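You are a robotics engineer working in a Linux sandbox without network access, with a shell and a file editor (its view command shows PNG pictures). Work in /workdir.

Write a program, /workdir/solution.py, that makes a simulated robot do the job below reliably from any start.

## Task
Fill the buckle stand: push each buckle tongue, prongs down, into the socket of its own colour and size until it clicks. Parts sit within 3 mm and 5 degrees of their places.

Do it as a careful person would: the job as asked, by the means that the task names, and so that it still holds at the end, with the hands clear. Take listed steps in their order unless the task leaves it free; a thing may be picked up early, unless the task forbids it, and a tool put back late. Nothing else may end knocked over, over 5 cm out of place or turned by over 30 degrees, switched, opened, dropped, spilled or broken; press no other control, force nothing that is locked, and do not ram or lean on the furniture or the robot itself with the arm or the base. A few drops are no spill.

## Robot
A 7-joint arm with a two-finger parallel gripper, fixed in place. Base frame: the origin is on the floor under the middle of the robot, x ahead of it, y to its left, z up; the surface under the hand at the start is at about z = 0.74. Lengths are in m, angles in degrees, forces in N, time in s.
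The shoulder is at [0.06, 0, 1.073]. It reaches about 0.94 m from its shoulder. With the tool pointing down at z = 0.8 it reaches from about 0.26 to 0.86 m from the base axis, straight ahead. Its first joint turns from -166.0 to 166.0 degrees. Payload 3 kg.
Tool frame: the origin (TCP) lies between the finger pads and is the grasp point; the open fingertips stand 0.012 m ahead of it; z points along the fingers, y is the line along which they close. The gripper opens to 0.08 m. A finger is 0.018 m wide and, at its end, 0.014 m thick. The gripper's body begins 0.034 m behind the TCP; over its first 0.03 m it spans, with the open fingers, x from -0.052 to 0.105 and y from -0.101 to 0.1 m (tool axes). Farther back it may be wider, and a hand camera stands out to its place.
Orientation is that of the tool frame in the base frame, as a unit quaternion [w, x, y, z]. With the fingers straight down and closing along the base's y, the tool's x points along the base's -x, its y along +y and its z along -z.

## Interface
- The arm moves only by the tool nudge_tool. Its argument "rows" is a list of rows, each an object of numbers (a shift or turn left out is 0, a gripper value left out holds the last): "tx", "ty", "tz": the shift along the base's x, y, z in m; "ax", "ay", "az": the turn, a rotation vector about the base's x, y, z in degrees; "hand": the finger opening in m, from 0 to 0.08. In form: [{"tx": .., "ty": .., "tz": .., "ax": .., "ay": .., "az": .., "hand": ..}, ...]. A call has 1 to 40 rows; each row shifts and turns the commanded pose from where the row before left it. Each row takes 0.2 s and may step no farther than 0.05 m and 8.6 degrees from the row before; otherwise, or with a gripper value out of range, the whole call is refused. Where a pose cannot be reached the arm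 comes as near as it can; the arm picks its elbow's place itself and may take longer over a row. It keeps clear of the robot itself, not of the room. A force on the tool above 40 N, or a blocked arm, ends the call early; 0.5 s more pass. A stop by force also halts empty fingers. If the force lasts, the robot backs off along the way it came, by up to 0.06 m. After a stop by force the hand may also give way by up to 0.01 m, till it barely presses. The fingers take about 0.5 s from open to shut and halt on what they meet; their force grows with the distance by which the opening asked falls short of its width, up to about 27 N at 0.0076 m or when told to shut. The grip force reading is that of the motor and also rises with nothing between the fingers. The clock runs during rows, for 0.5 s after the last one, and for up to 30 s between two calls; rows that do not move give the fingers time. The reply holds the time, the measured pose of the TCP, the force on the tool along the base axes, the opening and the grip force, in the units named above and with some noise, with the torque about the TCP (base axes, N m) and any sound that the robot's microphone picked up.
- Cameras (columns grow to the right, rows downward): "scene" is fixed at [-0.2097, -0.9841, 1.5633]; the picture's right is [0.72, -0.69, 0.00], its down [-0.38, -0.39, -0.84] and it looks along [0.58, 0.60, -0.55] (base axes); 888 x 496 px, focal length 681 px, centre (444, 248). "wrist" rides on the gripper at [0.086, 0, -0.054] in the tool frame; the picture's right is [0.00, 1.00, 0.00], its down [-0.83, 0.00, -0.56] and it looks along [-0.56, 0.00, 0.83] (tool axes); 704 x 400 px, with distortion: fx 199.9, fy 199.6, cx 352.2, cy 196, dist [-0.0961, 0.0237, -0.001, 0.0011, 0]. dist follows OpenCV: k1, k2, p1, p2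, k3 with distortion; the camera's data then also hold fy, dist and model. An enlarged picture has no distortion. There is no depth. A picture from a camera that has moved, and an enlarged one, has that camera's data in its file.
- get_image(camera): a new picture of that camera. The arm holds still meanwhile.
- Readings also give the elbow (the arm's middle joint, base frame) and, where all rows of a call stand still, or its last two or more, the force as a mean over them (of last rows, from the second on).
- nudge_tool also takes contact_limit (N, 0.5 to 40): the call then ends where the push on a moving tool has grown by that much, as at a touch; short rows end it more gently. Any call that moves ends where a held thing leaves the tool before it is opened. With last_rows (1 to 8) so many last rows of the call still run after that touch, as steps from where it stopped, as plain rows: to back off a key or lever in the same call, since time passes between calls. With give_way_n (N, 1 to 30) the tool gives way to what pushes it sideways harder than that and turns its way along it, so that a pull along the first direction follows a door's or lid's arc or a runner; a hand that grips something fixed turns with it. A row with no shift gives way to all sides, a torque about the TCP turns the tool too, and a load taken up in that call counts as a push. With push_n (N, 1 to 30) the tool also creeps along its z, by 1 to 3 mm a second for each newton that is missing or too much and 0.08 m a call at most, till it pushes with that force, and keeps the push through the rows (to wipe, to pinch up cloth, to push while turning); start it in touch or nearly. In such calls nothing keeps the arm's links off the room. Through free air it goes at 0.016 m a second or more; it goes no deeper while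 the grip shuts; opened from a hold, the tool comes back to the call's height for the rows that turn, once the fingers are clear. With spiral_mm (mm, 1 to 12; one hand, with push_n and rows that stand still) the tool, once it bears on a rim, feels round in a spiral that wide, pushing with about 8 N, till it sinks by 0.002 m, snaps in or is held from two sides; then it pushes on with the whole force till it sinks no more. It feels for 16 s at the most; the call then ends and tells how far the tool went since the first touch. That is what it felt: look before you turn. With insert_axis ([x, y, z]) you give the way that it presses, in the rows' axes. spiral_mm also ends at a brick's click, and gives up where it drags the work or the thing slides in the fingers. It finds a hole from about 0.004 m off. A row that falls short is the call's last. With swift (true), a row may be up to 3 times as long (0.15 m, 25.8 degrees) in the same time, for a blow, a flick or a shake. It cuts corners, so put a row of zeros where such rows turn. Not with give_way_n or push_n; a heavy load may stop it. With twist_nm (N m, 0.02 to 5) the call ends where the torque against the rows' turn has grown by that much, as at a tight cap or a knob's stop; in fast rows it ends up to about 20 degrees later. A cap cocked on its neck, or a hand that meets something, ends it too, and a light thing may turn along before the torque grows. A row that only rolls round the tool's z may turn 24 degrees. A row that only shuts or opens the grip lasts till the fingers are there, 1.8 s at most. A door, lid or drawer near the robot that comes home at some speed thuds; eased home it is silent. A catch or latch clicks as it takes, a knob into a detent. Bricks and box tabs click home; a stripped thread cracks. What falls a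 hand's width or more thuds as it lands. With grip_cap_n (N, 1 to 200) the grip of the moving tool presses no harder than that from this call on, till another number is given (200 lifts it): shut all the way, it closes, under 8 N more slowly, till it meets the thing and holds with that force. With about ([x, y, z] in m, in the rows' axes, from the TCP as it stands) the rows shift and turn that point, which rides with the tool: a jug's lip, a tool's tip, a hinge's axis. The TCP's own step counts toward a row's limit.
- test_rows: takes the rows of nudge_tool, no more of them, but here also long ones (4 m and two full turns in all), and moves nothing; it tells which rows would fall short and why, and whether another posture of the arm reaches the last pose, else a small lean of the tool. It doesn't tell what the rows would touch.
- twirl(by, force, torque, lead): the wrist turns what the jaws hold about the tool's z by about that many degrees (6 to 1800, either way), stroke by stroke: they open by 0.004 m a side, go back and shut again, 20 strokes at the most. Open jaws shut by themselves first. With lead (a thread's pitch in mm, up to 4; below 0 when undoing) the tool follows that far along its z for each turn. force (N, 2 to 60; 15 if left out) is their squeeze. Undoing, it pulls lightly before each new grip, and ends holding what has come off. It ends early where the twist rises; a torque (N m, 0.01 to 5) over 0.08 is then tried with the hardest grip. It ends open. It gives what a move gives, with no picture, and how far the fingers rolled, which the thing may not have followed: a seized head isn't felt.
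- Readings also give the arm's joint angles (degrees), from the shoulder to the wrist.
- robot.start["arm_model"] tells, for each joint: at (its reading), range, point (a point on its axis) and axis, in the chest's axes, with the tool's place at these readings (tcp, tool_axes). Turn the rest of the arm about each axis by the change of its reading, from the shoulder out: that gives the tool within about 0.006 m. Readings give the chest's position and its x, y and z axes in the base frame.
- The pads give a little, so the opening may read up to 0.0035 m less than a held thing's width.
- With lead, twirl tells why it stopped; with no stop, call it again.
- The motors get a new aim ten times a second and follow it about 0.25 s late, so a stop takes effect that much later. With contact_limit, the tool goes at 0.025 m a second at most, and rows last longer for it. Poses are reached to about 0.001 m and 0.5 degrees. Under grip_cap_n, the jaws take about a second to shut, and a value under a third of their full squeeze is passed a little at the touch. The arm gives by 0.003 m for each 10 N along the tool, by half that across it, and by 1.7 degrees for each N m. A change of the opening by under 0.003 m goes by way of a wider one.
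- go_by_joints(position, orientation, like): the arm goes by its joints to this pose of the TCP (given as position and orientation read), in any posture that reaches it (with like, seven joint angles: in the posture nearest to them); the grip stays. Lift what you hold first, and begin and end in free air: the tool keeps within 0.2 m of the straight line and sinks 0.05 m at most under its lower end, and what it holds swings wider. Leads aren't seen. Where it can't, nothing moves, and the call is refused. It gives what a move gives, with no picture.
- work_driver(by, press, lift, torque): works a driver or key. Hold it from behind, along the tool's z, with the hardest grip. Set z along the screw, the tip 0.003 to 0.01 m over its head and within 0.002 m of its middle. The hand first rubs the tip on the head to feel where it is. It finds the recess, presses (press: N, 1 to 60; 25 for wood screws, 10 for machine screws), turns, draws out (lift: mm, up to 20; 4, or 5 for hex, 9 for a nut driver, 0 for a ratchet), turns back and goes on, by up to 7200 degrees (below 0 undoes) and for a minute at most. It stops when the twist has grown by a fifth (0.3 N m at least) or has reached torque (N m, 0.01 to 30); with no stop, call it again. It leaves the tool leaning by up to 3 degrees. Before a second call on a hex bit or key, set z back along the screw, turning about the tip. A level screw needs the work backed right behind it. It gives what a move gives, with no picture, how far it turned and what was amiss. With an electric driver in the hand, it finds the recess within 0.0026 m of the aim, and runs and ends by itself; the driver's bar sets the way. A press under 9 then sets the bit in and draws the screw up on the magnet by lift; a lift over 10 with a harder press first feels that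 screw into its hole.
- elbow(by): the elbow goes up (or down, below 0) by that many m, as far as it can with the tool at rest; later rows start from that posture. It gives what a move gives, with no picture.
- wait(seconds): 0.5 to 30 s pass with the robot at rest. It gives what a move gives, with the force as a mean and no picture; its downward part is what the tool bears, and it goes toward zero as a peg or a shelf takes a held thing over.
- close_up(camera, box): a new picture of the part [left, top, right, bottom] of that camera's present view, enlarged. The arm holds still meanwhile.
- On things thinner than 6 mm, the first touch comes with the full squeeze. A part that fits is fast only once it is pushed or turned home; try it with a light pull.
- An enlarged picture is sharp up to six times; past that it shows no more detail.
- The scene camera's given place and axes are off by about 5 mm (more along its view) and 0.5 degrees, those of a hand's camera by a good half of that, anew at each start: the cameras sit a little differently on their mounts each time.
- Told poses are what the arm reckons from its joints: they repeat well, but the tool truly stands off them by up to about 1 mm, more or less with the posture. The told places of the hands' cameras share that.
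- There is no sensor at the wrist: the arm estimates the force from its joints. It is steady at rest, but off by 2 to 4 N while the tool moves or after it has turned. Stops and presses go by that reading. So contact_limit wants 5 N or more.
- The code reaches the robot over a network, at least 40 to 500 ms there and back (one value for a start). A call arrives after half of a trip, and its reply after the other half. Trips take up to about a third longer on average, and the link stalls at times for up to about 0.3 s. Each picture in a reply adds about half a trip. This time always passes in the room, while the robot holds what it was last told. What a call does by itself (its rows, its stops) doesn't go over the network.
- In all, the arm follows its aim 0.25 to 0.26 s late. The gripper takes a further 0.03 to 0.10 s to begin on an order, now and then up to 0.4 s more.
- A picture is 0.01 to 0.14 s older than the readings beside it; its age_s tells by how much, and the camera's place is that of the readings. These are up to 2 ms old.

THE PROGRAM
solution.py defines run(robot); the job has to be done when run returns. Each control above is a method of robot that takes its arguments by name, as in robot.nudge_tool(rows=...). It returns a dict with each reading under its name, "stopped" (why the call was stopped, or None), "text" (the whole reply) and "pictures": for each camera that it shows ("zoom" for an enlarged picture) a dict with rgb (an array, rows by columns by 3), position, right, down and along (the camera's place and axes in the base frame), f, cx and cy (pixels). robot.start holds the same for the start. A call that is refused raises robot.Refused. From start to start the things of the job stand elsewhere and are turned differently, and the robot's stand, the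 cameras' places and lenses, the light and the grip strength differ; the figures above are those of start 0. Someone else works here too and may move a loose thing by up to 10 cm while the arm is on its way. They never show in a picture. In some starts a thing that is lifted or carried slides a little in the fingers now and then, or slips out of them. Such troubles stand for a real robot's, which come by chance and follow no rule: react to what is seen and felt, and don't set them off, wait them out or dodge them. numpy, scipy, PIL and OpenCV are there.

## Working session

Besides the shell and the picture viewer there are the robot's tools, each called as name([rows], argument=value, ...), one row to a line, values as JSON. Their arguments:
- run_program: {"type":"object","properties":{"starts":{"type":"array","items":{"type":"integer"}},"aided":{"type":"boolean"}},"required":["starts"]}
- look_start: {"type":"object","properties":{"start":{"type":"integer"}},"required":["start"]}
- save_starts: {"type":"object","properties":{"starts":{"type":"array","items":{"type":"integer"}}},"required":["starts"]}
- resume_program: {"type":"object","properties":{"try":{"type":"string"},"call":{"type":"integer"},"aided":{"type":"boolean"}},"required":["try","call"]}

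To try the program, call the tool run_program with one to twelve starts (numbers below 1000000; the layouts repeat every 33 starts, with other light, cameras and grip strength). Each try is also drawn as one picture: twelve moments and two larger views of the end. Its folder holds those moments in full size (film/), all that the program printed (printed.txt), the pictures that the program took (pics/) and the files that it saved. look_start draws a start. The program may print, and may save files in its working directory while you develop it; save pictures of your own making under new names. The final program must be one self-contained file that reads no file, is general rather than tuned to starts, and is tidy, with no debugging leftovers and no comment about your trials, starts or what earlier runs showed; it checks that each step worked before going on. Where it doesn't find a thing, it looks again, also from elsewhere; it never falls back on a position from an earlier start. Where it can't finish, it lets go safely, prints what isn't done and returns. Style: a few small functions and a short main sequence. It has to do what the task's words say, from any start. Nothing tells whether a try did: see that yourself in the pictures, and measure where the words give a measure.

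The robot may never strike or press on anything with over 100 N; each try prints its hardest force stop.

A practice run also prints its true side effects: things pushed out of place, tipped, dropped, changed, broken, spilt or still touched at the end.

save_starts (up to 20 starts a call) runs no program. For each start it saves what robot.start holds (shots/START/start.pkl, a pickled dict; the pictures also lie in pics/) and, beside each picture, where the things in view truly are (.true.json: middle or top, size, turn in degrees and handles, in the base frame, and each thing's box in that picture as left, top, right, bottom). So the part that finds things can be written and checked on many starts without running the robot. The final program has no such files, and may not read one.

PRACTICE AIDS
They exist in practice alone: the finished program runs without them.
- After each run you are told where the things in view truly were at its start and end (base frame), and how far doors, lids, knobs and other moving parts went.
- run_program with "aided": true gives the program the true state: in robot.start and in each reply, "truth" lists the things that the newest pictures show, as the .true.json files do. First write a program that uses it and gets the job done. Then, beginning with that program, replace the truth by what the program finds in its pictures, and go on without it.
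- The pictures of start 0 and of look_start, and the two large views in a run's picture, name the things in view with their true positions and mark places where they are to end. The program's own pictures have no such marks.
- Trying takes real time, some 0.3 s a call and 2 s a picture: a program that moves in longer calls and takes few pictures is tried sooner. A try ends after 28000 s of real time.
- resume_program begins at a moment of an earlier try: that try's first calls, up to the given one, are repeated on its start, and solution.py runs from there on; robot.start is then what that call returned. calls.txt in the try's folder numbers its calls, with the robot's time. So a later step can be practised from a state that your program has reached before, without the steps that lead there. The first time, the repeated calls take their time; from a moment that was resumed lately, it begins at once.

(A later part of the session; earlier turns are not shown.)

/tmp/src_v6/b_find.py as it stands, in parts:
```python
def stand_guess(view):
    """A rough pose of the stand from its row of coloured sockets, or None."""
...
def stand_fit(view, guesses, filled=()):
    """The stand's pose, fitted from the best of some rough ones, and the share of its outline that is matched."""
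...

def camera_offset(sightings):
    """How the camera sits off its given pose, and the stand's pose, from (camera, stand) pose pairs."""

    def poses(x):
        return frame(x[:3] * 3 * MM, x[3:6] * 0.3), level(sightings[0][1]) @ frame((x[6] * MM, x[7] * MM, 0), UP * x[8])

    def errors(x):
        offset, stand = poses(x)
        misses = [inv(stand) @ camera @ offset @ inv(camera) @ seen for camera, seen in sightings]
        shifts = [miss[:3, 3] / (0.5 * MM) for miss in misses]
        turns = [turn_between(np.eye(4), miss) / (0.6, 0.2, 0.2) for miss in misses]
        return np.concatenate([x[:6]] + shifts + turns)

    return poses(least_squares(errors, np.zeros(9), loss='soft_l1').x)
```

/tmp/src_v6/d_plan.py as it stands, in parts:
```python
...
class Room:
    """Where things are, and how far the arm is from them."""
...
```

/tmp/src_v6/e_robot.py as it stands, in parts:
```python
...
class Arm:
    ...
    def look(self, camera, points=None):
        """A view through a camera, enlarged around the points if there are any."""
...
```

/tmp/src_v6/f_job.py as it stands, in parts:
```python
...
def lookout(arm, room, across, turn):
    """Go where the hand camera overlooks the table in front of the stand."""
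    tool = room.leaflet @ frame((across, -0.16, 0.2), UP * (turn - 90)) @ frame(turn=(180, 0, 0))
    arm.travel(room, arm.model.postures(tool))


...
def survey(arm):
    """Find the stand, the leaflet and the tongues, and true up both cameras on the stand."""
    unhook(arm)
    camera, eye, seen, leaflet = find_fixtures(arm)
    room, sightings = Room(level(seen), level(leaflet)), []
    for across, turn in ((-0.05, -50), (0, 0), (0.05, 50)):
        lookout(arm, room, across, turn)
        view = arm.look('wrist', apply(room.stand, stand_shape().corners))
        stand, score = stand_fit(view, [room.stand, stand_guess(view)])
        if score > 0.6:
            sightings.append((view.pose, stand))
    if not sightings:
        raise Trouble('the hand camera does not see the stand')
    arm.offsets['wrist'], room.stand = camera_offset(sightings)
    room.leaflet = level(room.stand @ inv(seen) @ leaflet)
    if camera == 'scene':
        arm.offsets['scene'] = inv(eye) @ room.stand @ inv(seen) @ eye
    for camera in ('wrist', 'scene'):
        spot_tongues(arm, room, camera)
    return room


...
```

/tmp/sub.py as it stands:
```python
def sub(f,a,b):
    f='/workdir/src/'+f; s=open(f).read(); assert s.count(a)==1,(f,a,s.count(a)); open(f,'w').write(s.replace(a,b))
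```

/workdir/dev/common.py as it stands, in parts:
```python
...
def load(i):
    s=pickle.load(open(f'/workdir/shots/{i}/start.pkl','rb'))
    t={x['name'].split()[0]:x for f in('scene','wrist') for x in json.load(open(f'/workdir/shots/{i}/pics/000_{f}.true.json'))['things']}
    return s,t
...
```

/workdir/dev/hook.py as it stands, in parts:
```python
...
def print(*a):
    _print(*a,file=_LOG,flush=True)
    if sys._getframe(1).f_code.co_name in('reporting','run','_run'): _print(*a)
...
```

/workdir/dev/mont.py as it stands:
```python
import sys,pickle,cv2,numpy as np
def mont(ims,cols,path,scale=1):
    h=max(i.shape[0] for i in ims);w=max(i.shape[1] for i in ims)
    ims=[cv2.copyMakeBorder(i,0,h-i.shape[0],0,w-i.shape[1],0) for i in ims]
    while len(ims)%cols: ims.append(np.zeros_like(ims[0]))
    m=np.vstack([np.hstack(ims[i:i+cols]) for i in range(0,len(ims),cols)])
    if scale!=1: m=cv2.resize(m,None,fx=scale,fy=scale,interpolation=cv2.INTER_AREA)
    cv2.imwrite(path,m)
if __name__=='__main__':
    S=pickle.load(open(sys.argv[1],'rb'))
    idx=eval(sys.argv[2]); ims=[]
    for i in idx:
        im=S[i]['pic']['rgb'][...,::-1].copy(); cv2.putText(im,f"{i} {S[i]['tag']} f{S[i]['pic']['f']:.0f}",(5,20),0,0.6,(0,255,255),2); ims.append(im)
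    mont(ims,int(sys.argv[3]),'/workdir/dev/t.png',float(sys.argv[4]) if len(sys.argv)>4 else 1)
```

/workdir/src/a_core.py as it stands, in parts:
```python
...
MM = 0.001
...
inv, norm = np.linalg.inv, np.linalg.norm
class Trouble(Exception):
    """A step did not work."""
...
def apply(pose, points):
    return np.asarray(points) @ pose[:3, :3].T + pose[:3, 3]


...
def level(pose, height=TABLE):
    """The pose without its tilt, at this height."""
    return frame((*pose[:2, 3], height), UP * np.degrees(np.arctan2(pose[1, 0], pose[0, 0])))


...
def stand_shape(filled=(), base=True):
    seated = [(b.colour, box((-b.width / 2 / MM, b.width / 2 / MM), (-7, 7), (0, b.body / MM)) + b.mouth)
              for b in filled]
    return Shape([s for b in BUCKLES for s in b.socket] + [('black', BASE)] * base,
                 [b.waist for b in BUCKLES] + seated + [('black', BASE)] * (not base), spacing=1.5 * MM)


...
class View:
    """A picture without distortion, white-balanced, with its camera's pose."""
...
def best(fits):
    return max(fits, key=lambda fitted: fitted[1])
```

```bash
cd /workdir; cat dev/hook.py; cat dev/common.py; ls runs/037_start324; sed -n 1,80p runs/037_start324/log.txt | cut -c1-220
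```

```text
# ======== development hook
import pickle, sys, time, traceback
np.set_printoptions(precision=4, suppress=True, linewidth=220)
_LOG=open('log.txt','w') if __name__!='offline' else sys.stdout
_print=print
def print(*a):
    _print(*a,file=_LOG,flush=True)
    if sys._getframe(1).f_code.co_name in('reporting','run','_run'): _print(*a)
SHOTS, TRUTH, NCALL, ROOM, ARM = [], {}, [0], [None], [None]
_call, _look, _fit, _run, _tg, _mh = Arm.call, Arm.look, fit, run, tongue_guess, measure_held
def _who(n=2): 
    f=sys._getframe(n); names=[]
    while f and f.f_code.co_name not in('run','_run','fill','attempt'):
        if f.f_code.co_name[0] not in '<_': names.append(f.f_code.co_name[:6])
        f=f.f_back
    return '/'.join(names[::-1])
def _true_tongue(b,t):
    a=np.radians(t['yaw']+90);u=np.array([np.cos(a),np.sin(a),0]); T=frame(np.array(t['centre'])-u*(b.prong-b.body)/2); T[:3,:3]=np.c_[np.cross(UP,-u),UP,-u]; return T
class _Spy:
    def __init__(s,real): s.real,s.Refused,s.start,s.last=real,real.Refused,real.start,None
    def __getattr__(s,n):
        def f(**k):
            NCALL[0]+=1; s.last=None; r=s.last=getattr(s.real,n)(**k)
            if n=='close_up' and 'heard' in r['text']: print(NCALL[0],'close_up',r['text'][r['text'].index('heard'):][:40])
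            for t in r.get('truth') or []:
                key=t['name'].split()[0]; old=TRUTH.get(key); TRUTH[key]=t; a=ARM[0]
                if old and not (a.load and a.load.colour==key) and (norm(np.subtract(old['centre'],t['centre']))>.006 or abs((old['yaw']-t['yaw']+180)%360-180)>6) and not any(b.colour==key for b in (ROOM[0].filled if ROOM[0] else [])): print(f"   {NCALL[0]} MOVED {key} {old['centre']} {old['yaw']} -> {t['centre']} {t['yaw']} tilt {t.get('tilt')}")
            return r
        return f
def _rel(arm):
    if not arm.load or 'insert' not in _who() or 'travel' in _who(): return ''
    R=ROOM[0]; T=arm.pose@arm.held; b=min(BUCKLES,key=lambda b:norm(apply(R.stand,b.mouth)-T[:3,3])); tip=apply(inv(R.stand)@T,UP*-b.prong)-b.mouth; sg=np.sign(R.stand[:3,1]@R.leaflet[:3,1])
    return f"TIP {(tip*1e3*[1,sg,1]).round(1)} sh {(tip[2]+b.prong)*1e3:.1f} Fy {arm.force@R.stand[:3,1]*sg:.1f}"
def _c(self, control, aim, **a):
    try: return _call(self, control, aim, **a)
    finally:
        r=self.robot.last
        if r is None: print(NCALL[0],'REFUSED',np.round(a.get('like',0)).astype(int))
        else:
            what=(f"{len(a['rows'])}x"+str({k:round(v,4) for k,v in a['rows'][0].items() if abs(v)>(5e-5 if k[0]=='t' else .05) or k=='hand'})+str({k:v for k,v in a.items() if k!='rows'} or '')).replace("'",'').replace(': ','') if 'rows' in a else str(np.round(a.get('like',0)).astype(int))
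            extra=[l for l in r['text'].split('\n') if l.split(':')[0] not in('clock','position','orientation','contact_force','torque','finger_gap','grip_force','joint angles','elbow','chest position','chest axes','mean force') and 'joints allow' not in l]
            print(' '.join(f"{NCALL[0]:3d} t{r['clock']:.0f} {_who()} {what} p{self.pose[:3,3]} e{((self.pose-aim)[:3,3]*1e3).round(1)} F{self.force} g{self.gap} q{self.joints.round().astype(int)}".split()),(r['stopped'] or '')[:110],_rel(self),[e for e in extra if e!=r['stopped']] or '')
def _l(self, camera, points=None):
    v=_look(self, camera, points); v.picture=self.robot.last['pictures']['zoom']; v.shot=dict(tag=f'{NCALL[0]} {camera} {_who()}',pic={**v.picture,'rgb':cv2.imencode('.png',v.picture['rgb'])[1]},offset=self.offsets[camera],fits=[],T=self.pose,held=self.held if self.load else None,gap=self.gap,truth=dict(TRUTH),points=points); SHOTS.append(v.shot); return v
def _name(shape): return next((b.colour for b in BUCKLES if b.tongue is shape),'stand')
def _f(view, shape, pose, free, reach=12):
    P,s=_fit(view, shape, pose, free, reach)
    if 'tongue_guess' not in (sys._getframe(1).f_code.co_qualname):
        view.shot['fits'].append((_name(shape),P,s,pose)); D=inv(pose)@P
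        if len(view.shot['fits'])<4 and 'spot_s' not in _who() and (reach<view.pixels(P[:3,3],.0045) or _name(shape)!='stand'): print(f"   {view.shot['tag']} fit {_name(shape)} {s:.2f} moved {(D[:3,3]*1e3).round(1)} {turn_between(np.eye(4),D).round(1)}")
    return P,s
def _t(view,b,place):
    P,s=_tg(view,b,place); view.shot['fits'].append((b.colour,P,s,place)); t=TRUTH.get(b.colour)
    print(f"   {view.shot['tag']} guess {b.colour} {s:.2f} at {apply(P,b.middle)} up {P[2,:3].round(2)} yaw {np.degrees(np.arctan2(-P[1,2],-P[0,2]))-90:.1f}", f"true {t['centre']} {t['yaw']} {t['tilt']}" if t else '')
    return P,s
def _m(arm):
    _mh(arm); H=arm.held; f=SHOTS[-1]['fits']
    print(f"   held {(H[:3,3]*1e3).round(1)} lean {np.degrees(np.arctan2(-H[2,2],-H[0,2])):.1f} x {H[:3,0].round(3)} tries {len(f)} best {max(x[2] for x in f):.2f}")
Arm.call, Arm.look, fit, tongue_guess, measure_held = _c, _l, _f, _t, _m
_survey=survey
def survey(arm):
    ARM[0]=arm; room=ROOM[0]=_survey(arm); o=arm.offsets
    print('SURVEY wrist',(o['wrist'][:3,3]*1e3).round(1),turn_between(np.eye(4),o['wrist']).round(2),'stand',room.stand[:3,3],turn_between(np.eye(4),room.stand).round(1),'leaflet',room.leaflet[:3,3],'true',TRUTH.get('buckle'),[b.colour for b in room.loose]); pickle.dump((room.stand,room.leaflet,o),open('room.pkl','wb')); return room
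_ss=spot_stand
def spot_stand(room,view):
    old=room.stand; r=_ss(room,view); view.shot['fits']=[]
    if room.stand is not old: print(f"   {view.shot['tag']} STAND UPDATE {((room.stand-old)[:3,3]*1e3).round(1)} {turn_between(old,room.stand).round(1)}")
    elif not r: print(f"   {view.shot['tag']} stand unseen")
    return r
def run(robot):
    try: _run(_Spy(robot))
    except Exception: print(traceback.format_exc())
    finally: pickle.dump(SHOTS,open('shots.pkl','wb'))
import sys,pickle,json,time,glob,os
sys.path.insert(0,'/workdir/dev')
for _f in sorted(glob.glob('/workdir/src/[a-z]_*.py')): exec(compile(open(_f).read(),_f,'exec'))
from mont import mont
np.set_printoptions(precision=3,suppress=True,linewidth=200)
def load(i):
    s=pickle.load(open(f'/workdir/shots/{i}/start.pkl','rb'))
    t={x['name'].split()[0]:x for f in('scene','wrist') for x in json.load(open(f'/workdir/shots/{i}/pics/000_{f}.true.json'))['things']}
    return s,t
def true_stand(t): return frame([*t['buckle']['centre'][:2],TABLE],[0,0,t['buckle']['yaw']])
def true_tongue(b,t):
    a=np.radians(t['yaw']+90);u=np.array([np.cos(a),np.sin(a),0]); T=frame(np.array(t['centre'])-u*(b.prong-b.body)/2); T[2,3]=TABLE+b.thick/2
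    T[:3,:3]=np.c_[np.cross(UP,-u),UP,-u]; return T
calls.txt
film
film.png
log.txt
pics
printed.txt
room.pkl
shots.pkl
solution.py
   2 scene survey/survey/find_f fit stand 0.94 moved [-0.2  0.1  0.2] [ 0.1  0.  -0. ]
3 t6 survey/survey/lookou/travel/swing [ 15 -8 -3 135 1 59 28] p[0.5066 0.1004 1.0176] e[-0.1 -0.1 -0.4] F[-0.3 -1.2 -1.9] g0.08 q[ 18 -8 -6 135 1 59 28]   
4 t7 survey/survey/lookou/travel/swing [ 5 4 -6 124 2 60 28] p[ 0.5738 -0.0044 0.992 ] e[0.1 0.1 0. ] F[ 0.4 -0.7 -3.3] g0.08 q[ 12 4 -13 124 3 60 28]   
5 t9 survey/survey/lookou/travel/swing [ -4 17 -7 111 3 58 28] p[ 0.6404 -0.1095 0.966 ] e[-0.4 0. 0. ] F[ 0.3 0.2 -1.4] g0.08 q[ -3 17 -8 111 4 58 27]   
6 t10 survey/survey/lookou/travel/swing [-12 31 -8 94 5 55 27] p[ 0.7076 -0.2142 0.9399] e[-0.2 0.3 -0.1] F[ 0.8 -0.5 -1. ] g0.08 q[-12 31 -8 94 5 55 28]   
   7 wrist survey/survey fit stand 0.94 moved [ 0. -0.  0.] [-0.  0. -0.]
8 t13 survey/survey/lookou/travel/swing [-16 33 -5 92 3 56 2] p[ 0.7079 -0.2383 0.9397] e[-0.1 1. 0. ] F[ 0.4 -0.5 -0.6] g0.08 q[-17 32 -4 92 3 56 2]   
9 t14 survey/survey/lookou/travel/swing [-21 34 -2 89 1 57 -24] p[ 0.7087 -0.2635 0.9402] e[-0.3 1. 0.2] F[ 0.1 0.1 -1.2] g0.08 q[-22 34 0 89 0 57 -24]   
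   10 wrist survey/survey fit stand 0.44 moved [-0.4 -1.4 -2. ] [-0.2  0.1 -0.2]
11 t18 survey/survey/lookou/travel/swing [-25 36 1 85 0 58 -50] p[ 0.7092 -0.2893 0.9404] e[-0. -0.2 0.6] F[ 0. -1.7 -1.5] g0.08 q[-25 36 1 86 -1 58 -50]   
12 t19 survey/survey/lookou/travel/swing [-27 38 2 82 -1 60 -77] p[ 0.7101 -0.3146 0.9403] e[-0. -0.1 0.3] F[ 0.2 -0.6 -0.3] g0.08 q[-27 38 2 82 -2 60 -76]   
   13 wrist survey/survey fit stand 0.73 moved [ 0.3 -0.2 -0.6] [-0.  -0.1  0. ]
   15 wrist survey/survey/spot_t guess orange 0.33 at [ 0.7499 -0.3555  0.7566] up [ 0.2   0.87 -0.44] yaw 3.4 
   16 wrist survey/survey/spot_t guess green 0.34 at [ 0.7528 -0.3043  0.7681] up [ 0. -0.  1.] yaw -69.0 
   17 wrist survey/survey/spot_t guess red 0.78 at [ 0.654  -0.4552  0.7491] up [-0.  1. -0.] yaw -129.4 
   18 wrist survey/survey/spot_t guess black 0.80 at [ 0.6072 -0.261   0.7491] up [ 0.  1. -0.] yaw -81.1 
   20 scene survey/survey/spot_t guess orange 0.94 at [ 0.685  -0.5278  0.7466] up [ 0.  1. -0.] yaw -42.4 
   21 scene survey/survey/spot_t guess green 0.97 at [0.7456 0.0373 0.7462] up [-0.  1. -0.] yaw -73.9 
SURVEY wrist [12.7 -6.8 -1.2] [ 0.18  0.01 -0.02] stand [ 0.7665 -0.2179  0.74  ] [ 0.   0.  80.1] leaflet [ 0.8687 -0.2602  0.74  ] true None ['red', 'black', 'orange', 'green']
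   23 scene pick/spot_t guess orange 0.96 at [ 0.6849 -0.5278  0.7468] up [ 0.  1. -0.] yaw -42.5 
24 t39 pick/grip 1x{hand0.0641} p[ 0.7101 -0.3144 0.9402] e[-0. 0.1 0.2] F[ 0.5 -1.6 -1.2] g0.064 q[-27 38 2 82 -2 60 -76]   
25 t41 pick/travel/swing [ -32 43 2 84 -5 46 -107] p[ 0.7007 -0.3851 0.8963] e[-0.1 -0.2 0.2] F[-0.8 -2.7 -1.2] g0.064 q[ -33 42 2 84 -5 46 -107]   
26 t43 pick/travel/swing [ -37 49 2 84 -8 29 -138] p[ 0.691 -0.4551 0.8512] e[-0.3 -0.2 -0.1] F[-0.1 -2.7 -0.5] g0.064 q[ -38 49 3 84 -9 30 -138]   
27 t44 pick/travel/swing [ -42 59 2 79 -11 10 -169] p[ 0.6818 -0.5249 0.8069] e[0. 0.1 0.5] F[-2.6 -3.3 -0.2] g0.064 q[ -44 59 3 79 -14 10 -167]   
   28 wrist pick/find_t/spot_t stand unseen
   29 wrist pick/find_t/spot_t guess orange 0.94 at [ 0.688  -0.5501  0.7512] up [-0.  1. -0.] yaw -42.6 
   30 wrist pick/find_t/spot_t guess black 0.30 at [ 0.7693 -0.3905  0.7613] up [0.45 0.89 0.05] yaw -45.2 
31 t53 pick/travel/swing [ -45 62 2 76 -17 4 -165] p[ 0.6849 -0.5464 0.8082] e[0.5 0.4 0.7] F[-2.5 -4.3 1.5] g0.064 q[ -44 62 2 76 -15 4 -167]   
   32 wrist pick/find_t/spot_t stand unseen
   33 wrist pick/find_t/spot_t guess orange 0.91 at [ 0.6874 -0.5498  0.7519] up [-0.  1. -0.] yaw -42.6 
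   34 wrist pick/find_t/spot_t guess black 0.21 at [ 0.7731 -0.3793  0.7468] up [ 0.  1. -0.] yaw -132.2 
35 t60 pick/move 1x{tx-0.0007, ty0.0004, tz-0.025, az-0.0754} p[ 0.6839 -0.5462 0.7826] e[0.2 0.3 0.1] F[-1.9 -4.7 -0.1] g0.064 q[ -44 65 2 74 -15 3 -166]   
36 t63 pick/move 7x{tz-0.0036}{contact_limit8} p[ 0.6841 -0.5463 0.7578] e[0.4 0.2 0.3] F[-0.2 0.4 0.9] g0.064 q[ -44 69 2 71 -16 2 -166]   
37 t64 pick/grip 1x{hand0.0} p[ 0.6839 -0.5464 0.7577] e[0.2 0.1 0.2] F[-0.1 -0.4 1.4] g0.0456 q[ -44 69 2 71 -16 2 -166]   
   38 wrist pick guess orange 0.92 at [ 0.6817 -0.5543  0.7529] up [-0.  1. -0.] yaw -44.0 
39 t66 pick/move 2x{tz0.025} p[ 0.6835 -0.5457 0.8067] e[-0.2 0.8 -0.8] F[-1. -0.4 -0.8] g0.0456 q[ -45 62 3 77 -17 4 -165]   
   40 wrist pick/measur fit orange 0.89 moved [ 0.3  0.6 -0.1] [-1.4  0.4 -1.5]
   held [1.5 9.2 6.5] lean 92.3 x [0.769 0.017 0.639] tries 1 best 0.89
Laying the orange tongue down: there is no clear way
41 t72 let_go/lay_do/move 21x{ty0.0001, tz-0.0029}{contact_limit6} p[ 0.6841 -0.5449 0.7577] e[ 0.4 -0.2 10.5] F[1.9 0.3 1.8] g0.0456 q[ -44 69 2 71 -18 2 -164] stopped in row 20: the force on the tool changed by as much
42 t73 let_go/lay_do/grip 1x{hand0.0636} p[ 0.6841 -0.5449 0.7576] e[ 0.4 0.1 -0.1] F[2.1 0.2 1.3] g0.0636 q[ -44 69 2 71 -18 2 -164]   
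43 t74 let_go/move 2x{tx0.0002, ty0.0001, tz0.025, ay-0.1222} p[ 0.6839 -0.5441 0.8067] e[-0.2 0.8 -0.9] F[1.7 0.9 0.4] g0.0636 q[ -45 62 3 77 -19 4 -164]   
   44 scene pick/spot_t stand unseen
   45 scene pick/spot_t guess red 0.35 at [ 0.6642 -0.4407  0.7467] up [-0.  1. -0.] yaw -129.3 
   46 scene pick/spot_t guess blue 0.89 at [0.8495 0.0198 0.7482] up [ 0.  1. -0.] yaw -48.0 
   47 scene pick/spot_t guess black 0.19 at [ 0.6211 -0.3064  0.7609] up [ 0.49  0.87 -0.05] yaw -101.2 
   48 scene pick/spot_t guess black 0.19 at [ 0.5462 -0.3495  0.7626] up [-0.04  0.85 -0.53] yaw -179.8 
   49 scene pick/spot_t guess black 0.21 at [ 0.7008 -0.1184  0.7592] up [0.09 0.87 0.49] yaw -85.2 
   50 wrist pick/find_t/spot_t stand unseen
   51 wrist pick/find_t/spot_t guess orange 0.86 at [ 0.6819 -0.553   0.7514] up [-0.  1. -0.] yaw -44.0 
   52 wrist pick/find_t/spot_t guess black 0.20 at [ 0.7722 -0.3791  0.7472] up [-0.  1.  0.] yaw -132.2 
53 t104 pick/travel/swing [ -44 61 1 77 -18 4 -162] p[ 0.6786 -0.5492 0.8081] e[0.2 0.4 0.3] F[ 0.9 1. -0.7] g0.0636 q[ -44 61 2 77 -18 3 -162]   
   54 wrist pick/find_t/spot_t stand unseen
   55 wrist pick/find_t/spot_t guess orange 0.84 at [ 0.6814 -0.5529  0.7506] up [-0.  1. -0.] yaw -44.1 
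   56 wrist pick/find_t/spot_t guess black 0.20 at [ 0.7705 -0.3847  0.7468] up [-0.  1.  0.] yaw -133.5 
57 t110 pick/move 1x{tx-0.0005, ty0.0001, tz-0.025} p[ 0.6777 -0.5491 0.7832] e[-0.2 0.4 0.4] F[0.4 0.7 0.3] g0.0636 q[ -44 65 1 75 -19 2 -162]   
58 t113 pick/move 7x{tz-0.0036}{contact_limit8} p[ 0.6776 -0.5496 0.7579] e[-0.3 -0.1 0.1] F[ 0.1 -0.2 -1. ] g0.0636 q[ -44 68 1 72 -19 2 -162]   
59 t114 pick/grip 1x{hand0.0} p[ 0.6776 -0.5496 0.758 ] e[-0.3 -0.1 0.2] F[-0.1 0. -0.7] g0.0456 q[ -44 68 1 72 -19 2 -162]   
   60 wrist pick guess orange 0.87 at [ 0.6758 -0.5577  0.7522] up [-0.  1. -0.] yaw -47.0 
61 t117 pick/move 2x{tz0.025} p[ 0.6776 -0.5492 0.8064] e[-0.3 0.3 -1.4] F[ 0. 0. -1.5] g0.0456 q[ -45 61 2 77 -20 4 -161]   
   62 wrist pick/measur fit orange 0.91 moved [ 0.6  1.3 -0.1] [-2.7  1.1 -0.9]
   held [1.7 9.1 7. ] lean 91.5 x [0.774 0.036 0.633] tries 1 best 0.91
Laying the orange tongue down: there is no clear way
63 t122 let_go/lay_do/move 21x{ty0.0001, tz-0.0029}{contact_limit6} p[ 0.6781 -0.5482 0.7577] e[ 0. -0.4 10.4] F[1.1 0. 1. ] g0.0456 q[ -44 68 1 72 -20 2 -160] stopped in row 20: the force on the tool changed by as much 
64 t123 let_go/lay_do/grip 1x{hand0.0636} p[ 0.6781 -0.5482 0.7576] e[ 0.1 -0.1 -0.1] F[ 0.2 0. -0.3] g0.0636 q[ -44 68 1 72 -20 2 -160]   
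65 t124 let_go/move 2x{tz0.0249, ax0.1083, az0.0777} p[ 0.6779 -0.5477 0.8069] e[-0.2 0.5 -0.7] F[-0.1 0.1 0. ] g0.0636 q[ -45 61 2 78 -22 3 -160]   
   66 scene pick/spot_t stand unseen
   67 scene pick/spot_t guess black 0.18 at [ 0.6181 -0.3079  0.7609] up [ 0.49  0.87 -0.07] yaw -100.5 
   68 scene pick/spot_t guess black 0.16 at [ 0.5414 -0.3552  0.7644] up [-0.08  0.85 -0.52] yaw -179.1 
   69 scene pick/spot_t guess black 0.22 at [ 0.7092 -0.1765  0.7596] up [-0.51  0.85 -0.07] yaw -245.4 
   70 wrist pick/find_t/spot_t stand unseen
   71 wrist pick/find_t/spot_t guess orange 0.89 at [ 0.6761 -0.5567  0.7515] up [-0.  1. -0.] yaw -46.2 
   72 wrist pick/find_t/spot_t guess black 0.20 at [ 0.7674 -0.3847  0.7626] up [-0.07  0.84 -0.54] yaw -134.6 
73 t148 pick/travel/swing [ -38 62 -8 80 -15 -7 -157] p[ 0.673 -0.5523 0.8072] e[0.8 0.4 0. ] F[ 0.5 -1.4 -0.2] g0.0636 q[ -39 62 -7 79 -20 -7 -153]   
   74 wrist pick/find_t/spot_t stand unseen
   75 wrist pick/find_t/spot_t guess orange 0.90 at [ 0.6751 -0.5561  0.7524] up [-0.  1. -0.] yaw -46.3 
   76 wrist pick/find_t/spot_t guess red 0.39 at [ 0.6665 -0.4596  0.75  ] up [-0.  1. -0.] yaw -130.8 
   77 wrist pick/find_t/spot_t guess black 0.18 at [ 0.7743 -0.4068  0.7469] up [ 0.  1. -0.] yaw -135.8 
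78 t158 pick/move 1x{tx-0.001, ty0.0006, tz-0.025, az-0.1787} p[ 0.6709 -0.5525 0.7826] e[-0.2 -0.4 0.4] F[-1.3 -1.2 0. ] g0.0636 q[ -38 66 -9 77 -20 -8 -151]   
79 t160 pick/move 7x{tz-0.0036}{contact_limit8} p[ 0.6716 -0.5521 0.7578] e[ 0.5 -0. 0.6] F[-2. 0.8 0.3] g0.0636 q[ -38 70 -10 74 -20 -9 -151]   
```

```bash
cd /workdir; cat dev/calib3.py; cat dev/show.py | head -30; python - <<'E'
import pickle, numpy as np
L=pickle.load(open('/workdir/dev/layouts.pkl','rb'))
print(type(L),len(L)); k=list(L)[27] if isinstance(L,dict) else 27; print(k,L[k])
E
cat dev/plantest.py; cat dev/pt.sh; cat dev/st.sh
```

```text
exec(open('/workdir/dev/show.py').read().split('if __na'+'me__')[0])
D=pickle.load(open('/tmp/survey.pkl','rb')); sh=stand_shape(); ims=[]
for name,v in D:
    z=np.array([f[0][2,3] for _,_,f in v])*1e3; sc=np.array([f[1] for _,_,f in v])
    if np.ptp(z)<2.3: continue
    ref=v[int(sc.argmax())][2][0]
    for k,(pic,guess,(P,s)) in enumerate(v):
        if k==sc.argmax() or abs(P[2,3]-ref[2,3])<.002: continue
        pic={**pic,'rgb':cv2.imdecode(pic['rgb'],1)}; view=View(pic); out=[]
        for reaches in ((0.015,0.006,0.003),(0.006,0.003),(0.003,0.003)):
            Q=ref
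            for r in reaches: Q,sq=fit(view,sh,Q,(10,10,4,.3,.3,2),view.pixels(Q[:3,3],r))
            out.append(f'{(Q-ref)[2,3]*1e3:.1f}/{sq:.2f}')
        print(name,k,f'was {(P-ref)[2,3]*1e3:.1f}/{s:.2f}',out)
        if name[4:] in('start324','start38','start118','start319'):
            kk=1.1*704/pic['rgb'].shape[1]; im=cv2.resize(pic['rgb'][...,::-1],None,fx=kk,fy=kk,interpolation=cv2.INTER_CUBIC); drawfit(view,sh,Q,im,kk); ims.append(im)
mont(ims,2,'/workdir/dev/t.png')
exec(open('/workdir/dev/common.py').read())
def shots(run):
    S=pickle.load(open(glob.glob(f'/workdir/runs/{run}*')[0]+'/shots.pkl','rb'))
    for s in S: s['pic']['rgb']=cv2.imdecode(s['pic']['rgb'],1)
    return {int(s['tag'].split()[0]):s for s in S}
BK={b.colour:b for b in BUCKLES}
def drawfit(v,shape,pose,im,sc):
    ids,px,n,off,w=v.edges(shape,pose,2.5)
    for p,o,ww in zip(px*sc-.5,off,w):
        cv2.circle(im,(int(p[0]*8),int(p[1]*8)),8,(0,255,255) if ww>.2 and abs(o)<1.5 else ((255,0,255) if ww>.2 else (255,255,255)),-1,cv2.LINE_AA,3)
if __name__=='__main__':
    S=shots(sys.argv[1]); ims=[]; sc=float(sys.argv[4]) if len(sys.argv)>4 else 1
    for i in eval(sys.argv[2]):
        if i not in S: continue
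        s=S[i]; v=View(s['pic'],s['offset']); k=704*sc/s['pic']['rgb'].shape[1]; im=cv2.resize(s['pic']['rgb'][...,::-1],None,fx=k,fy=k,interpolation=cv2.INTER_CUBIC); score=0
        if s['fits']:
            name,P,score,_=max(s['fits'],key=lambda f:f[2]); drawfit(v,stand_shape() if name=='stand' else BK[name].tongue,P,im,k)
        cv2.putText(im,f"{s['tag'][:60]} {score:.2f}",(5,16),0,0.5,(0,0,0),3); cv2.putText(im,f"{s['tag'][:60]} {score:.2f}",(5,16),0,0.5,(0,255,255),1); ims.append(im)
    mont(ims,int(sys.argv[3]),'/workdir/dev/t.png')
<class 'list'> 33
27 {'leaf': array([[-1.84446334e-16,  1.00000000e+00, -4.05726273e-21,
         8.65557857e-01],
       [-1.00000000e+00, -2.05753552e-16,  3.04092206e-21,
        -2.75634028e-01],
       [ 5.11619347e-20, -4.05903054e-21,  1.00000000e+00,
         7.40000000e-01],
       [ 0.00000000e+00,  0.00000000e+00,  0.00000000e+00,
         1.00000000e+00]]), 'stand': array([[-9.84807753e-01, -1.73648178e-01,  3.04092206e-21,
        -4.56340276e-02],
       [ 1.73648178e-01, -9.84807753e-01,  4.05726273e-21,
        -9.75578573e-02],
       [ 5.10895132e-20,  4.88681199e-21,  1.00000000e+00,
         0.00000000e+00],
       [ 0.00000000e+00,  0.00000000e+00,  0.00000000e+00,
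         1.00000000e+00]]), 'tong': {'orange': array([[ 6.69130606e-01,  3.04092206e-21,  7.43144825e-01,
         2.64034803e-01],
       [ 7.43144825e-01,  4.05726273e-21, -6.69130606e-01,
        -1.79160075e-01],
       [-3.12175689e-20,  1.00000000e+00, -4.07367486e-20,
         6.08333333e-03],
       [ 0.00000000e+00,  0.00000000e+00,  0.00000000e+00,
         1.00000000e+00]]), 'green': array([[ 9.61261696e-01,  3.04092206e-21,  2.75637356e-01,
        -2.99156256e-01],
       [ 2.75637356e-01,  4.05726273e-21, -9.61261696e-01,
        -1.21224044e-01],
       [-4.80611877e-20,  1.00000000e+00, -1.80039310e-20,
         6.36111111e-03],
       [ 0.00000000e+00,  0.00000000e+00,  0.00000000e+00,
         1.00000000e+00]]), 'red': array([[ 7.77145961e-01,  3.04092206e-21, -6.29320391e-01,
         1.75540943e-01],
       [-6.29320391e-01,  4.05726273e-21, -7.77145961e-01,
        -2.00811581e-01],
       [-4.23147216e-20,  1.00000000e+00,  2.90427896e-20,
         6.75000000e-03],
       [ 0.00000000e+00,  0.00000000e+00,  0.00000000e+00,
         1.00000000e+00]]), 'blue': array([[ 7.43144825e-01,  3.04092206e-21,  6.69130606e-01,
        -2.81024418e-01],
       [ 6.69130606e-01,  4.05726273e-21, -7.43144825e-01,
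        -1.74561222e-02],
       [-3.53047055e-20,  1.00000000e+00, -3.72504640e-20,
         7.08333333e-03],
       [ 0.00000000e+00,  0.00000000e+00,  0.00000000e+00,
         1.00000000e+00]]), 'black': array([[ 9.87688341e-01,  3.04092206e-21,  1.56434465e-01,
        -1.67110642e-02],
       [ 1.56434465e-01,  4.05726273e-21, -9.87688341e-01,
        -2.52385219e-01],
       [-4.98970741e-20,  1.00000000e+00, -1.20125470e-20,
         7.75000000e-03],
       [ 0.00000000e+00,  0.00000000e+00,  0.00000000e+00,
         1.00000000e+00]])}, 'start': {'stopped': None, 'text': 'clock: 0.0\nposition: [0.4196, -0.0872, 1.0207]\norientation: [0.0, 0.0, 1.0, 0.0]\ncontact_force: [0.0, 0.0, 0.0]\ntorque: [0.0, 0.0, 0.0]\nfinger_gap: 0.0799\ngrip_force: 0.1\njoint angles: [-12.4, -28.0, -1.2, 154.6, -0.7, 53.3, -13.1]\nelbow: [-0.0139, 0.014, 1.391]\nchest position: [-0.0, -0.0, 1.073]\nchest axes: [[1.0, 0.0, 0.0], [0.0, 1.0, 0.0], [0.0, 0.0, 1.0]]', 'clock': 0.0, 'position': [0.4196, -0.0872, 1.0207], 'orientation': [0.0, 0.0, 1.0, 0.0], 'contact_force': [0.0, 0.0, 0.0], 'torque': [0.0, 0.0, 0.0], 'finger_gap': 0.0799, 'grip_force': 0.1, 'joint angles': [-12.4, -28.0, -1.2, 154.6, -0.7, 53.3, -13.1], 'elbow': [-0.0139, 0.014, 1.391], 'chest position': [-0.0, -0.0, 1.073], 'chest axes': [[1.0, 0.0, 0.0], [0.0, 1.0, 0.0], [0.0, 0.0, 1.0]], 'arm_model': {'at': [-12.41, -27.98, -1.22, 154.62, -0.71, 53.34, -13.06], 'range': [[-164.0, 164.0], [-99.0, 99.0], [-164.0, 164.0], [6.0, 174.0], [-164.0, 164.0], [-33.0, 179.0], [-209.0, 119.0]], 'point': [[0.06, 0.0, 0.0], [0.06, 0.0, 0.0], [-0.0848, 0.0319, 0.2791], [-0.014, 0.0145, 0.3178], [0.3338, -0.0673, 0.1548], [0.3338, -0.0673, 0.1548], [0.4196, -0.0872, 0.0478]], 'axis': [[0.0, 0.0, 1.0], [0.215, 0.9766, 0.0], [-0.4582, 0.1009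, 0.8831], [0.2333, 0.9723, 0.01], [0.7816, -0.1814, -0.5968], [0.2262, 0.9741, 0.0001], [0.0004, 0.0, -1.0]], 'slides': [False, False, False, False, False, False, False], 'tcp': [0.4196, -0.0872, -0.0522], 'tool_axes': [[-1.0, 0.0002, -0.0004], [0.0002, 1.0, 0.0], [0.0004, 0.0, -1.0]]}}}
exec(open('/workdir/dev/common.py').read())
res=pickle.load(open('dev/leaflets.pkl','rb'))
def desc(path,k,q):
    P=k.forward(path)[0][:,:3,3]; return f"n{len(path)} h{P[:,2].max()-TABLE:.2f} dq{np.abs(path[-1]-q).max():.0f}"
for i in eval(sys.argv[1]):
    s,t=load(i); k=Kinematics(s); room=Room(true_stand(t),res[i]); q=np.array(s['joint angles'])
    for b in BUCKLES: room.loose[b]=true_tongue(b,t[b.colour]); room.seen_table.append(apply(room.loose[b],b.tongue.corners))
    for b in BUCKLES:
        out=[];t0=time.time()
        try:
            for rep in range(3):
                tool,op,post=plan_pick(k,room,b); held=inv(tool)@room.loose[b]
                path=route(k,room,q,post,hand_spheres(.08)); out.append(f"pick sk{np.degrees(np.arccos(min(1,abs(held[1,0])))):.0f} op{op*1000:.0f} cl{room.clearance(b,.1)(descent(tool,op))*1000:.0f} {np.degrees(np.arcsin(tool[2,0])):.0f} {desc(path,k,q)} q{path[-1].round()}"); q=path[-1]
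                hand=np.vstack([hand_spheres(op),[*apply(held,b.middle),0.035]])
                post=socket_approaches(k,room,b,held)
                if post: break
                lay=plan_lay_down(k,room,b,held,op)
                path=route(k,room,q,lay[1],hand,b); out.append(f"LAY {norm((lay[0]-tool)[:3,3]):.2f} {desc(path,k,q)}"); q=path[-1]; room.loose[b]=lay[0]@held
            path=route(k,room,q,post,hand,b); out.append(f"ins({len(post)}) {desc(path,k,q)} q{path[-1].round()}"); q=path[-1]
        except Trouble as e: out.append('FAIL '+str(e))
        del room.loose[b]; room.filled.append(b)
        print(i,b.colour,'%.1fs'%(time.time()-t0),' | '.join(out),flush=True)
cd /workdir; export OMP_NUM_THREADS=1 OPENBLAS_NUM_THREADS=1
(python dev/plantest.py "range(0,33,2)" > /tmp/p0.txt 2>&1 &  python dev/plantest.py "range(1,33,2)" > /tmp/p1.txt 2>&1; wait); sort -n -s /tmp/p0.txt /tmp/p1.txt | sed 's/\.[] ]/ /g;s/  */ /g' > /tmp/p.txt; grep -c LAY /tmp/p.txt; grep -c FAIL /tmp/p.txt; grep -E "FAIL|Error|line" /tmp/p.txt
cd /workdir; export OMP_NUM_THREADS=1 OPENBLAS_NUM_THREADS=1; (python dev/synth.py "range($1,$2,2)" > /tmp/s0.txt 2>&1 & python dev/synth.py "range($1+1,$2,2)" > /tmp/s1.txt 2>&1; wait); cat /tmp/s0.txt /tmp/s1.txt > /tmp/s.txt; wc -l /tmp/s.txt; grep -c LAY /tmp/s.txt; grep -E "FAIL|LATER|FIRST|Error|line" /tmp/s.txt | sort -n -s | head -60
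```

```bash
cd /workdir; python - <<'E'
exec(open('/tmp/sub.py').read())
sub('f_job.py' if False else 'e_robot.py', """    room, sightings = Room(level(seen), level(leaflet)), []
    for across, turn in ((-0.05, -50), (0, 0), (0.05, 50)):
        lookout(arm, room, across, turn)
        view = arm.look('wrist', apply(room.stand, stand_shape().corners))
        stand, score = stand_fit(view, [room.stand, stand_guess(view)])
        if score > 0.6:
            sightings.append((view.pose, stand))
    if not sightings:
        raise Trouble('the hand camera does not see the stand')
    arm.offsets['wrist'], room.stand = camera_offset(sightings)
""", """    room, views = Room(level(seen), level(leaflet)), []
    for across, turn in ((-0.05, -50), (0, 0), (0.05, 50)):
        lookout(arm, room, across, turn)
        views.append(arm.look('wrist', apply(room.stand, stand_shape().corners)))
    arm.offsets['wrist'], room.stand = camera_offset(stand_sightings(views, room.stand))
""")
sub('b_find.py', """def camera_offset(sightings):""", """def stand_sightings(views, guess):
    \"\"\"The (camera, stand) pose pairs of the views that agree with the clearest one about the stand's height.\"\"\"
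    clearest, _ = best(stand_fit(view, [guess, stand_guess(view)]) for view in views)
    fits = [(view.pose, *stand_fit(view, [clearest])) for view in views]
    sightings = [(eye, stand) for eye, stand, score in fits if score > 0.6 and abs((stand - clearest)[2, 3]) < 4 * MM]
    if not sightings:
        raise Trouble('the hand camera does not see the stand')
    return sightings


def camera_offset(sightings):""")
E
cat > dev/calib4.py <<'E'
exec(open('/workdir/dev/common.py').read())
D=pickle.load(open('/tmp/survey.pkl','rb')); L=pickle.load(open('/workdir/dev/layouts.pkl','rb'))
for name,v in D[int(sys.argv[1])::2]:
    l=L[int(name.split('start')[1])%33]; true=l['leaf']@l['stand']
    views=[View({**pic,'rgb':cv2.imdecode(pic['rgb'],1)}) for pic,_,_ in v]
    old=[(w.pose,P) for w,(_,_,(P,s)) in zip(views,v) if s>.6]
    new=stand_sightings(views,v[0][1]); out=[]
    for S in (old,new):
        off,st=camera_offset(S); out.append(f"n{len(S)} off {norm(off[:3,3])*1e3:.1f} err {norm((st-true)[:2,3])*1e3:.1f}")
    print(name,' | '.join(out),flush=True)
E
export OMP_NUM_THREADS=1 OPENBLAS_NUM_THREADS=1; (python dev/calib4.py 0 > /tmp/c0.txt 2>&1 & python dev/calib4.py 1 > /tmp/c1.txt 2>&1; wait); cat /tmp/c0.txt /tmp/c1.txt | sort | paste - - | column -t
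```

```text
Traceback (most recent call last):
  File "<stdin>", line 2, in <module>
  File "<string>", line 2, in sub
AssertionError: ('/workdir/src/e_robot.py', "    room, sightings = Room(level(seen), level(leaflet)), []\n    for across, turn in ((-0.05, -50), (0, 0), (0.05, 50)):\n        lookout(arm, room, across, turn)\n        view = arm.look('wrist', apply(room.stand, stand_shape().corners))\n        stand, score = stand_fit(view, [room.stand, stand_guess(view)])\n        if score > 0.6:\n            sightings.append((view.pose, stand))\n    if not sightings:\n        raise Trouble('the hand camera does not see the stand')\n    arm.offsets['wrist'], room.stand = camera_offset(sightings)\n", 0)
bash: column: command not found
```

```bash
cd /workdir; grep -n "def survey" src/*.py; python - <<'E'
exec(open('/tmp/sub.py').read())
sub('f_job.py', """    room, sightings = Room(level(seen), level(leaflet)), []
    for across, turn in ((-0.05, -50), (0, 0), (0.05, 50)):
        lookout(arm, room, across, turn)
        view = arm.look('wrist', apply(room.stand, stand_shape().corners))
        stand, score = stand_fit(view, [room.stand, stand_guess(view)])
        if score > 0.6:
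            sightings.append((view.pose, stand))
    if not sightings:
        raise Trouble('the hand camera does not see the stand')
    arm.offsets['wrist'], room.stand = camera_offset(sightings)
""", """    room, views = Room(level(seen), level(leaflet)), []
    for across, turn in ((-0.05, -50), (0, 0), (0.05, 50)):
        lookout(arm, room, across, turn)
        views.append(arm.look('wrist', apply(room.stand, stand_shape().corners)))
    arm.offsets['wrist'], room.stand = camera_offset(stand_sightings(views, room.stand))
""")
sub('b_find.py', """def camera_offset(sightings):""", """def stand_sightings(views, guess):
    \"\"\"The (camera, stand) pose pairs of the views that agree with the clearest one about the stand's height.\"\"\"
    clearest, _ = best(stand_fit(view, [guess, stand_guess(view)]) for view in views)
    fits = [(view.pose, *stand_fit(view, [clearest])) for view in views]
    sightings = [(eye, stand) for eye, stand, score in fits if score > 0.6 and abs((stand - clearest)[2, 3]) < 4 * MM]
    if not sightings:
        raise Trouble('the hand camera does not see the stand')
    return sightings


def camera_offset(sightings):""")
E
export OMP_NUM_THREADS=1 OPENBLAS_NUM_THREADS=1; (python dev/calib4.py 0 > /tmp/c0.txt 2>&1 & python dev/calib4.py 1 > /tmp/c1.txt 2>&1; wait); cat /tmp/c0.txt /tmp/c1.txt | sort | paste - - 
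```

```text
src/f_job.py:46:def survey(arm):
019_start11 n3 off 1.8 err 1.4 | n3 off 1.8 err 1.4	019_start12 n3 off 3.7 err 0.6 | n3 off 3.8 err 0.6
019_start17 n2 off 4.1 err 1.3 | n3 off 5.9 err 1.2	019_start21 n3 off 1.7 err 0.2 | n3 off 1.7 err 0.2
019_start28 n3 off 0.6 err 0.8 | n3 off 0.6 err 0.8	019_start38 n3 off 3.3 err 3.8 | n2 off 7.0 err 0.1
019_start40 n3 off 5.8 err 0.4 | n3 off 5.8 err 0.4	019_start41 n3 off 4.1 err 1.7 | n3 off 4.1 err 1.7
019_start42 n3 off 2.3 err 0.7 | n3 off 2.3 err 0.7	019_start43 n3 off 3.7 err 1.3 | n3 off 3.6 err 1.3
019_start46 n3 off 2.7 err 1.8 | n3 off 2.7 err 1.8	019_start47 n3 off 4.1 err 1.4 | n3 off 4.1 err 1.5
020_start48 n3 off 2.5 err 0.3 | n3 off 2.5 err 0.3	020_start49 n3 off 9.1 err 1.1 | n3 off 9.1 err 1.1
020_start52 n3 off 3.9 err 0.6 | n3 off 3.9 err 0.5	020_start53 n3 off 1.9 err 1.2 | n3 off 2.0 err 1.2
020_start55 n3 off 3.9 err 2.1 | n3 off 4.0 err 2.0	020_start56 n3 off 5.6 err 0.4 | n3 off 5.6 err 0.4
020_start57 n3 off 0.8 err 1.2 | n3 off 0.7 err 1.2	020_start58 n3 off 5.7 err 2.2 | n3 off 5.8 err 2.2
020_start59 n3 off 3.1 err 1.4 | n3 off 3.1 err 1.4	020_start60 n3 off 4.3 err 1.2 | n3 off 4.2 err 1.2
020_start62 n3 off 3.7 err 1.2 | n3 off 3.7 err 1.2	020_start64 n3 off 4.3 err 0.3 | n3 off 4.3 err 0.3
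021_start0 n3 off 5.5 err 1.6 | n3 off 5.5 err 1.6	021_start13 n3 off 1.4 err 1.5 | n3 off 1.5 err 1.5
021_start17 n3 off 6.2 err 1.3 | n3 off 6.0 err 1.2	021_start22 n3 off 2.2 err 1.2 | n3 off 2.3 err 1.2
021_start3 n3 off 4.1 err 1.4 | n3 off 4.1 err 1.4	021_start5 n3 off 4.7 err 1.8 | n3 off 4.7 err 1.8
021_start7 n3 off 5.7 err 0.6 | n3 off 5.7 err 0.6	021_start9 n3 off 5.0 err 1.9 | n3 off 5.0 err 1.9
022_start1 n3 off 4.3 err 1.4 | n3 off 4.3 err 1.4	022_start10 n3 off 3.9 err 1.2 | n3 off 4.0 err 1.2
022_start14 n3 off 2.1 err 1.4 | n3 off 2.1 err 1.4	022_start16 n3 off 5.0 err 1.9 | n3 off 5.0 err 2.0
022_start20 n3 off 2.8 err 1.5 | n3 off 2.8 err 1.5	022_start8 n2 off 3.1 err 2.1 | n2 off 3.0 err 2.1
029_start114 n3 off 6.4 err 0.7 | n3 off 6.3 err 0.7	029_start118 n1 off 0.2 err 1.8 | n2 off 5.7 err 6.1
029_start122 n3 off 2.1 err 1.1 | n3 off 2.0 err 1.1	029_start123 n3 off 1.6 err 1.3 | n3 off 1.6 err 1.3
029_start124 n3 off 8.9 err 1.0 | n3 off 8.9 err 1.0	029_start125 n3 off 5.7 err 1.6 | n3 off 5.8 err 1.6
029_start126 n3 off 2.6 err 1.1 | n3 off 2.6 err 1.2	029_start127 n3 off 3.6 err 2.0 | n3 off 3.6 err 2.0
029_start128 n3 off 3.9 err 0.5 | n3 off 3.8 err 0.5	029_start129 n3 off 1.0 err 1.0 | n3 off 0.8 err 0.9
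029_start130 n3 off 4.5 err 0.7 | n3 off 4.5 err 0.7	029_start132 n3 off 3.6 err 2.0 | n3 off 3.6 err 2.1
033_start118 n3 off 2.1 err 2.2 | n3 off 2.1 err 2.2	033_start238 n3 off 8.7 err 0.7 | n3 off 8.7 err 0.7
033_start242 n3 off 2.7 err 0.2 | n3 off 2.7 err 0.2	033_start250 n3 off 7.7 err 1.5 | n3 off 7.7 err 1.5
033_start259 n3 off 4.0 err 1.2 | n3 off 4.1 err 1.2	036_start312 n3 off 2.7 err 1.2 | n3 off 2.7 err 1.3
036_start313 n3 off 6.9 err 1.2 | n3 off 6.9 err 1.2	036_start314 n3 off 3.9 err 2.1 | n3 off 3.9 err 2.1
036_start315 n3 off 2.4 err 0.2 | n3 off 2.5 err 0.2	036_start316 n3 off 2.4 err 0.8 | n3 off 2.4 err 0.9
036_start317 n3 off 2.7 err 0.6 | n3 off 2.7 err 0.6	036_start318 n3 off 1.9 err 0.8 | n3 off 1.9 err 0.8
036_start319 n3 off 5.4 err 3.1 | n3 off 5.3 err 2.9	036_start320 n3 off 5.1 err 1.2 | n3 off 5.0 err 1.2
036_start321 n3 off 5.5 err 0.8 | n3 off 5.5 err 0.8	036_start322 n3 off 3.8 err 1.2 | n3 off 3.7 err 1.2
036_start323 n3 off 7.2 err 0.1 | n3 off 7.2 err 0.1	037_start324 n3 off 14.4 err 12.2 | n3 off 6.5 err 0.6
037_start325 n3 off 6.1 err 0.3 | n3 off 6.1 err 0.3	037_start326 n3 off 5.9 err 1.2 | n3 off 5.8 err 1.2
037_start327 n3 off 2.3 err 1.2 | n3 off 2.4 err 1.2	037_start328 n3 off 2.1 err 1.2 | n3 off 2.1 err 1.2
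037_start329 n3 off 6.8 err 1.1 | n3 off 6.8 err 1.1	037_start330 n3 off 6.7 err 1.7 | n3 off 6.7 err 1.7
037_start331 n3 off 4.1 err 1.0 | n3 off 4.1 err 1.0	037_start332 n3 off 5.5 err 1.5 | n3 off 5.5 err 1.5
037_start336 n3 off 1.9 err 1.0 | n3 off 2.0 err 1.0	037_start347 n3 off 3.3 err 1.0 | n3 off 3.3 err 1.0
037_start349 n3 off 1.4 err 2.0 | n3 off 1.4 err 2.0	
```

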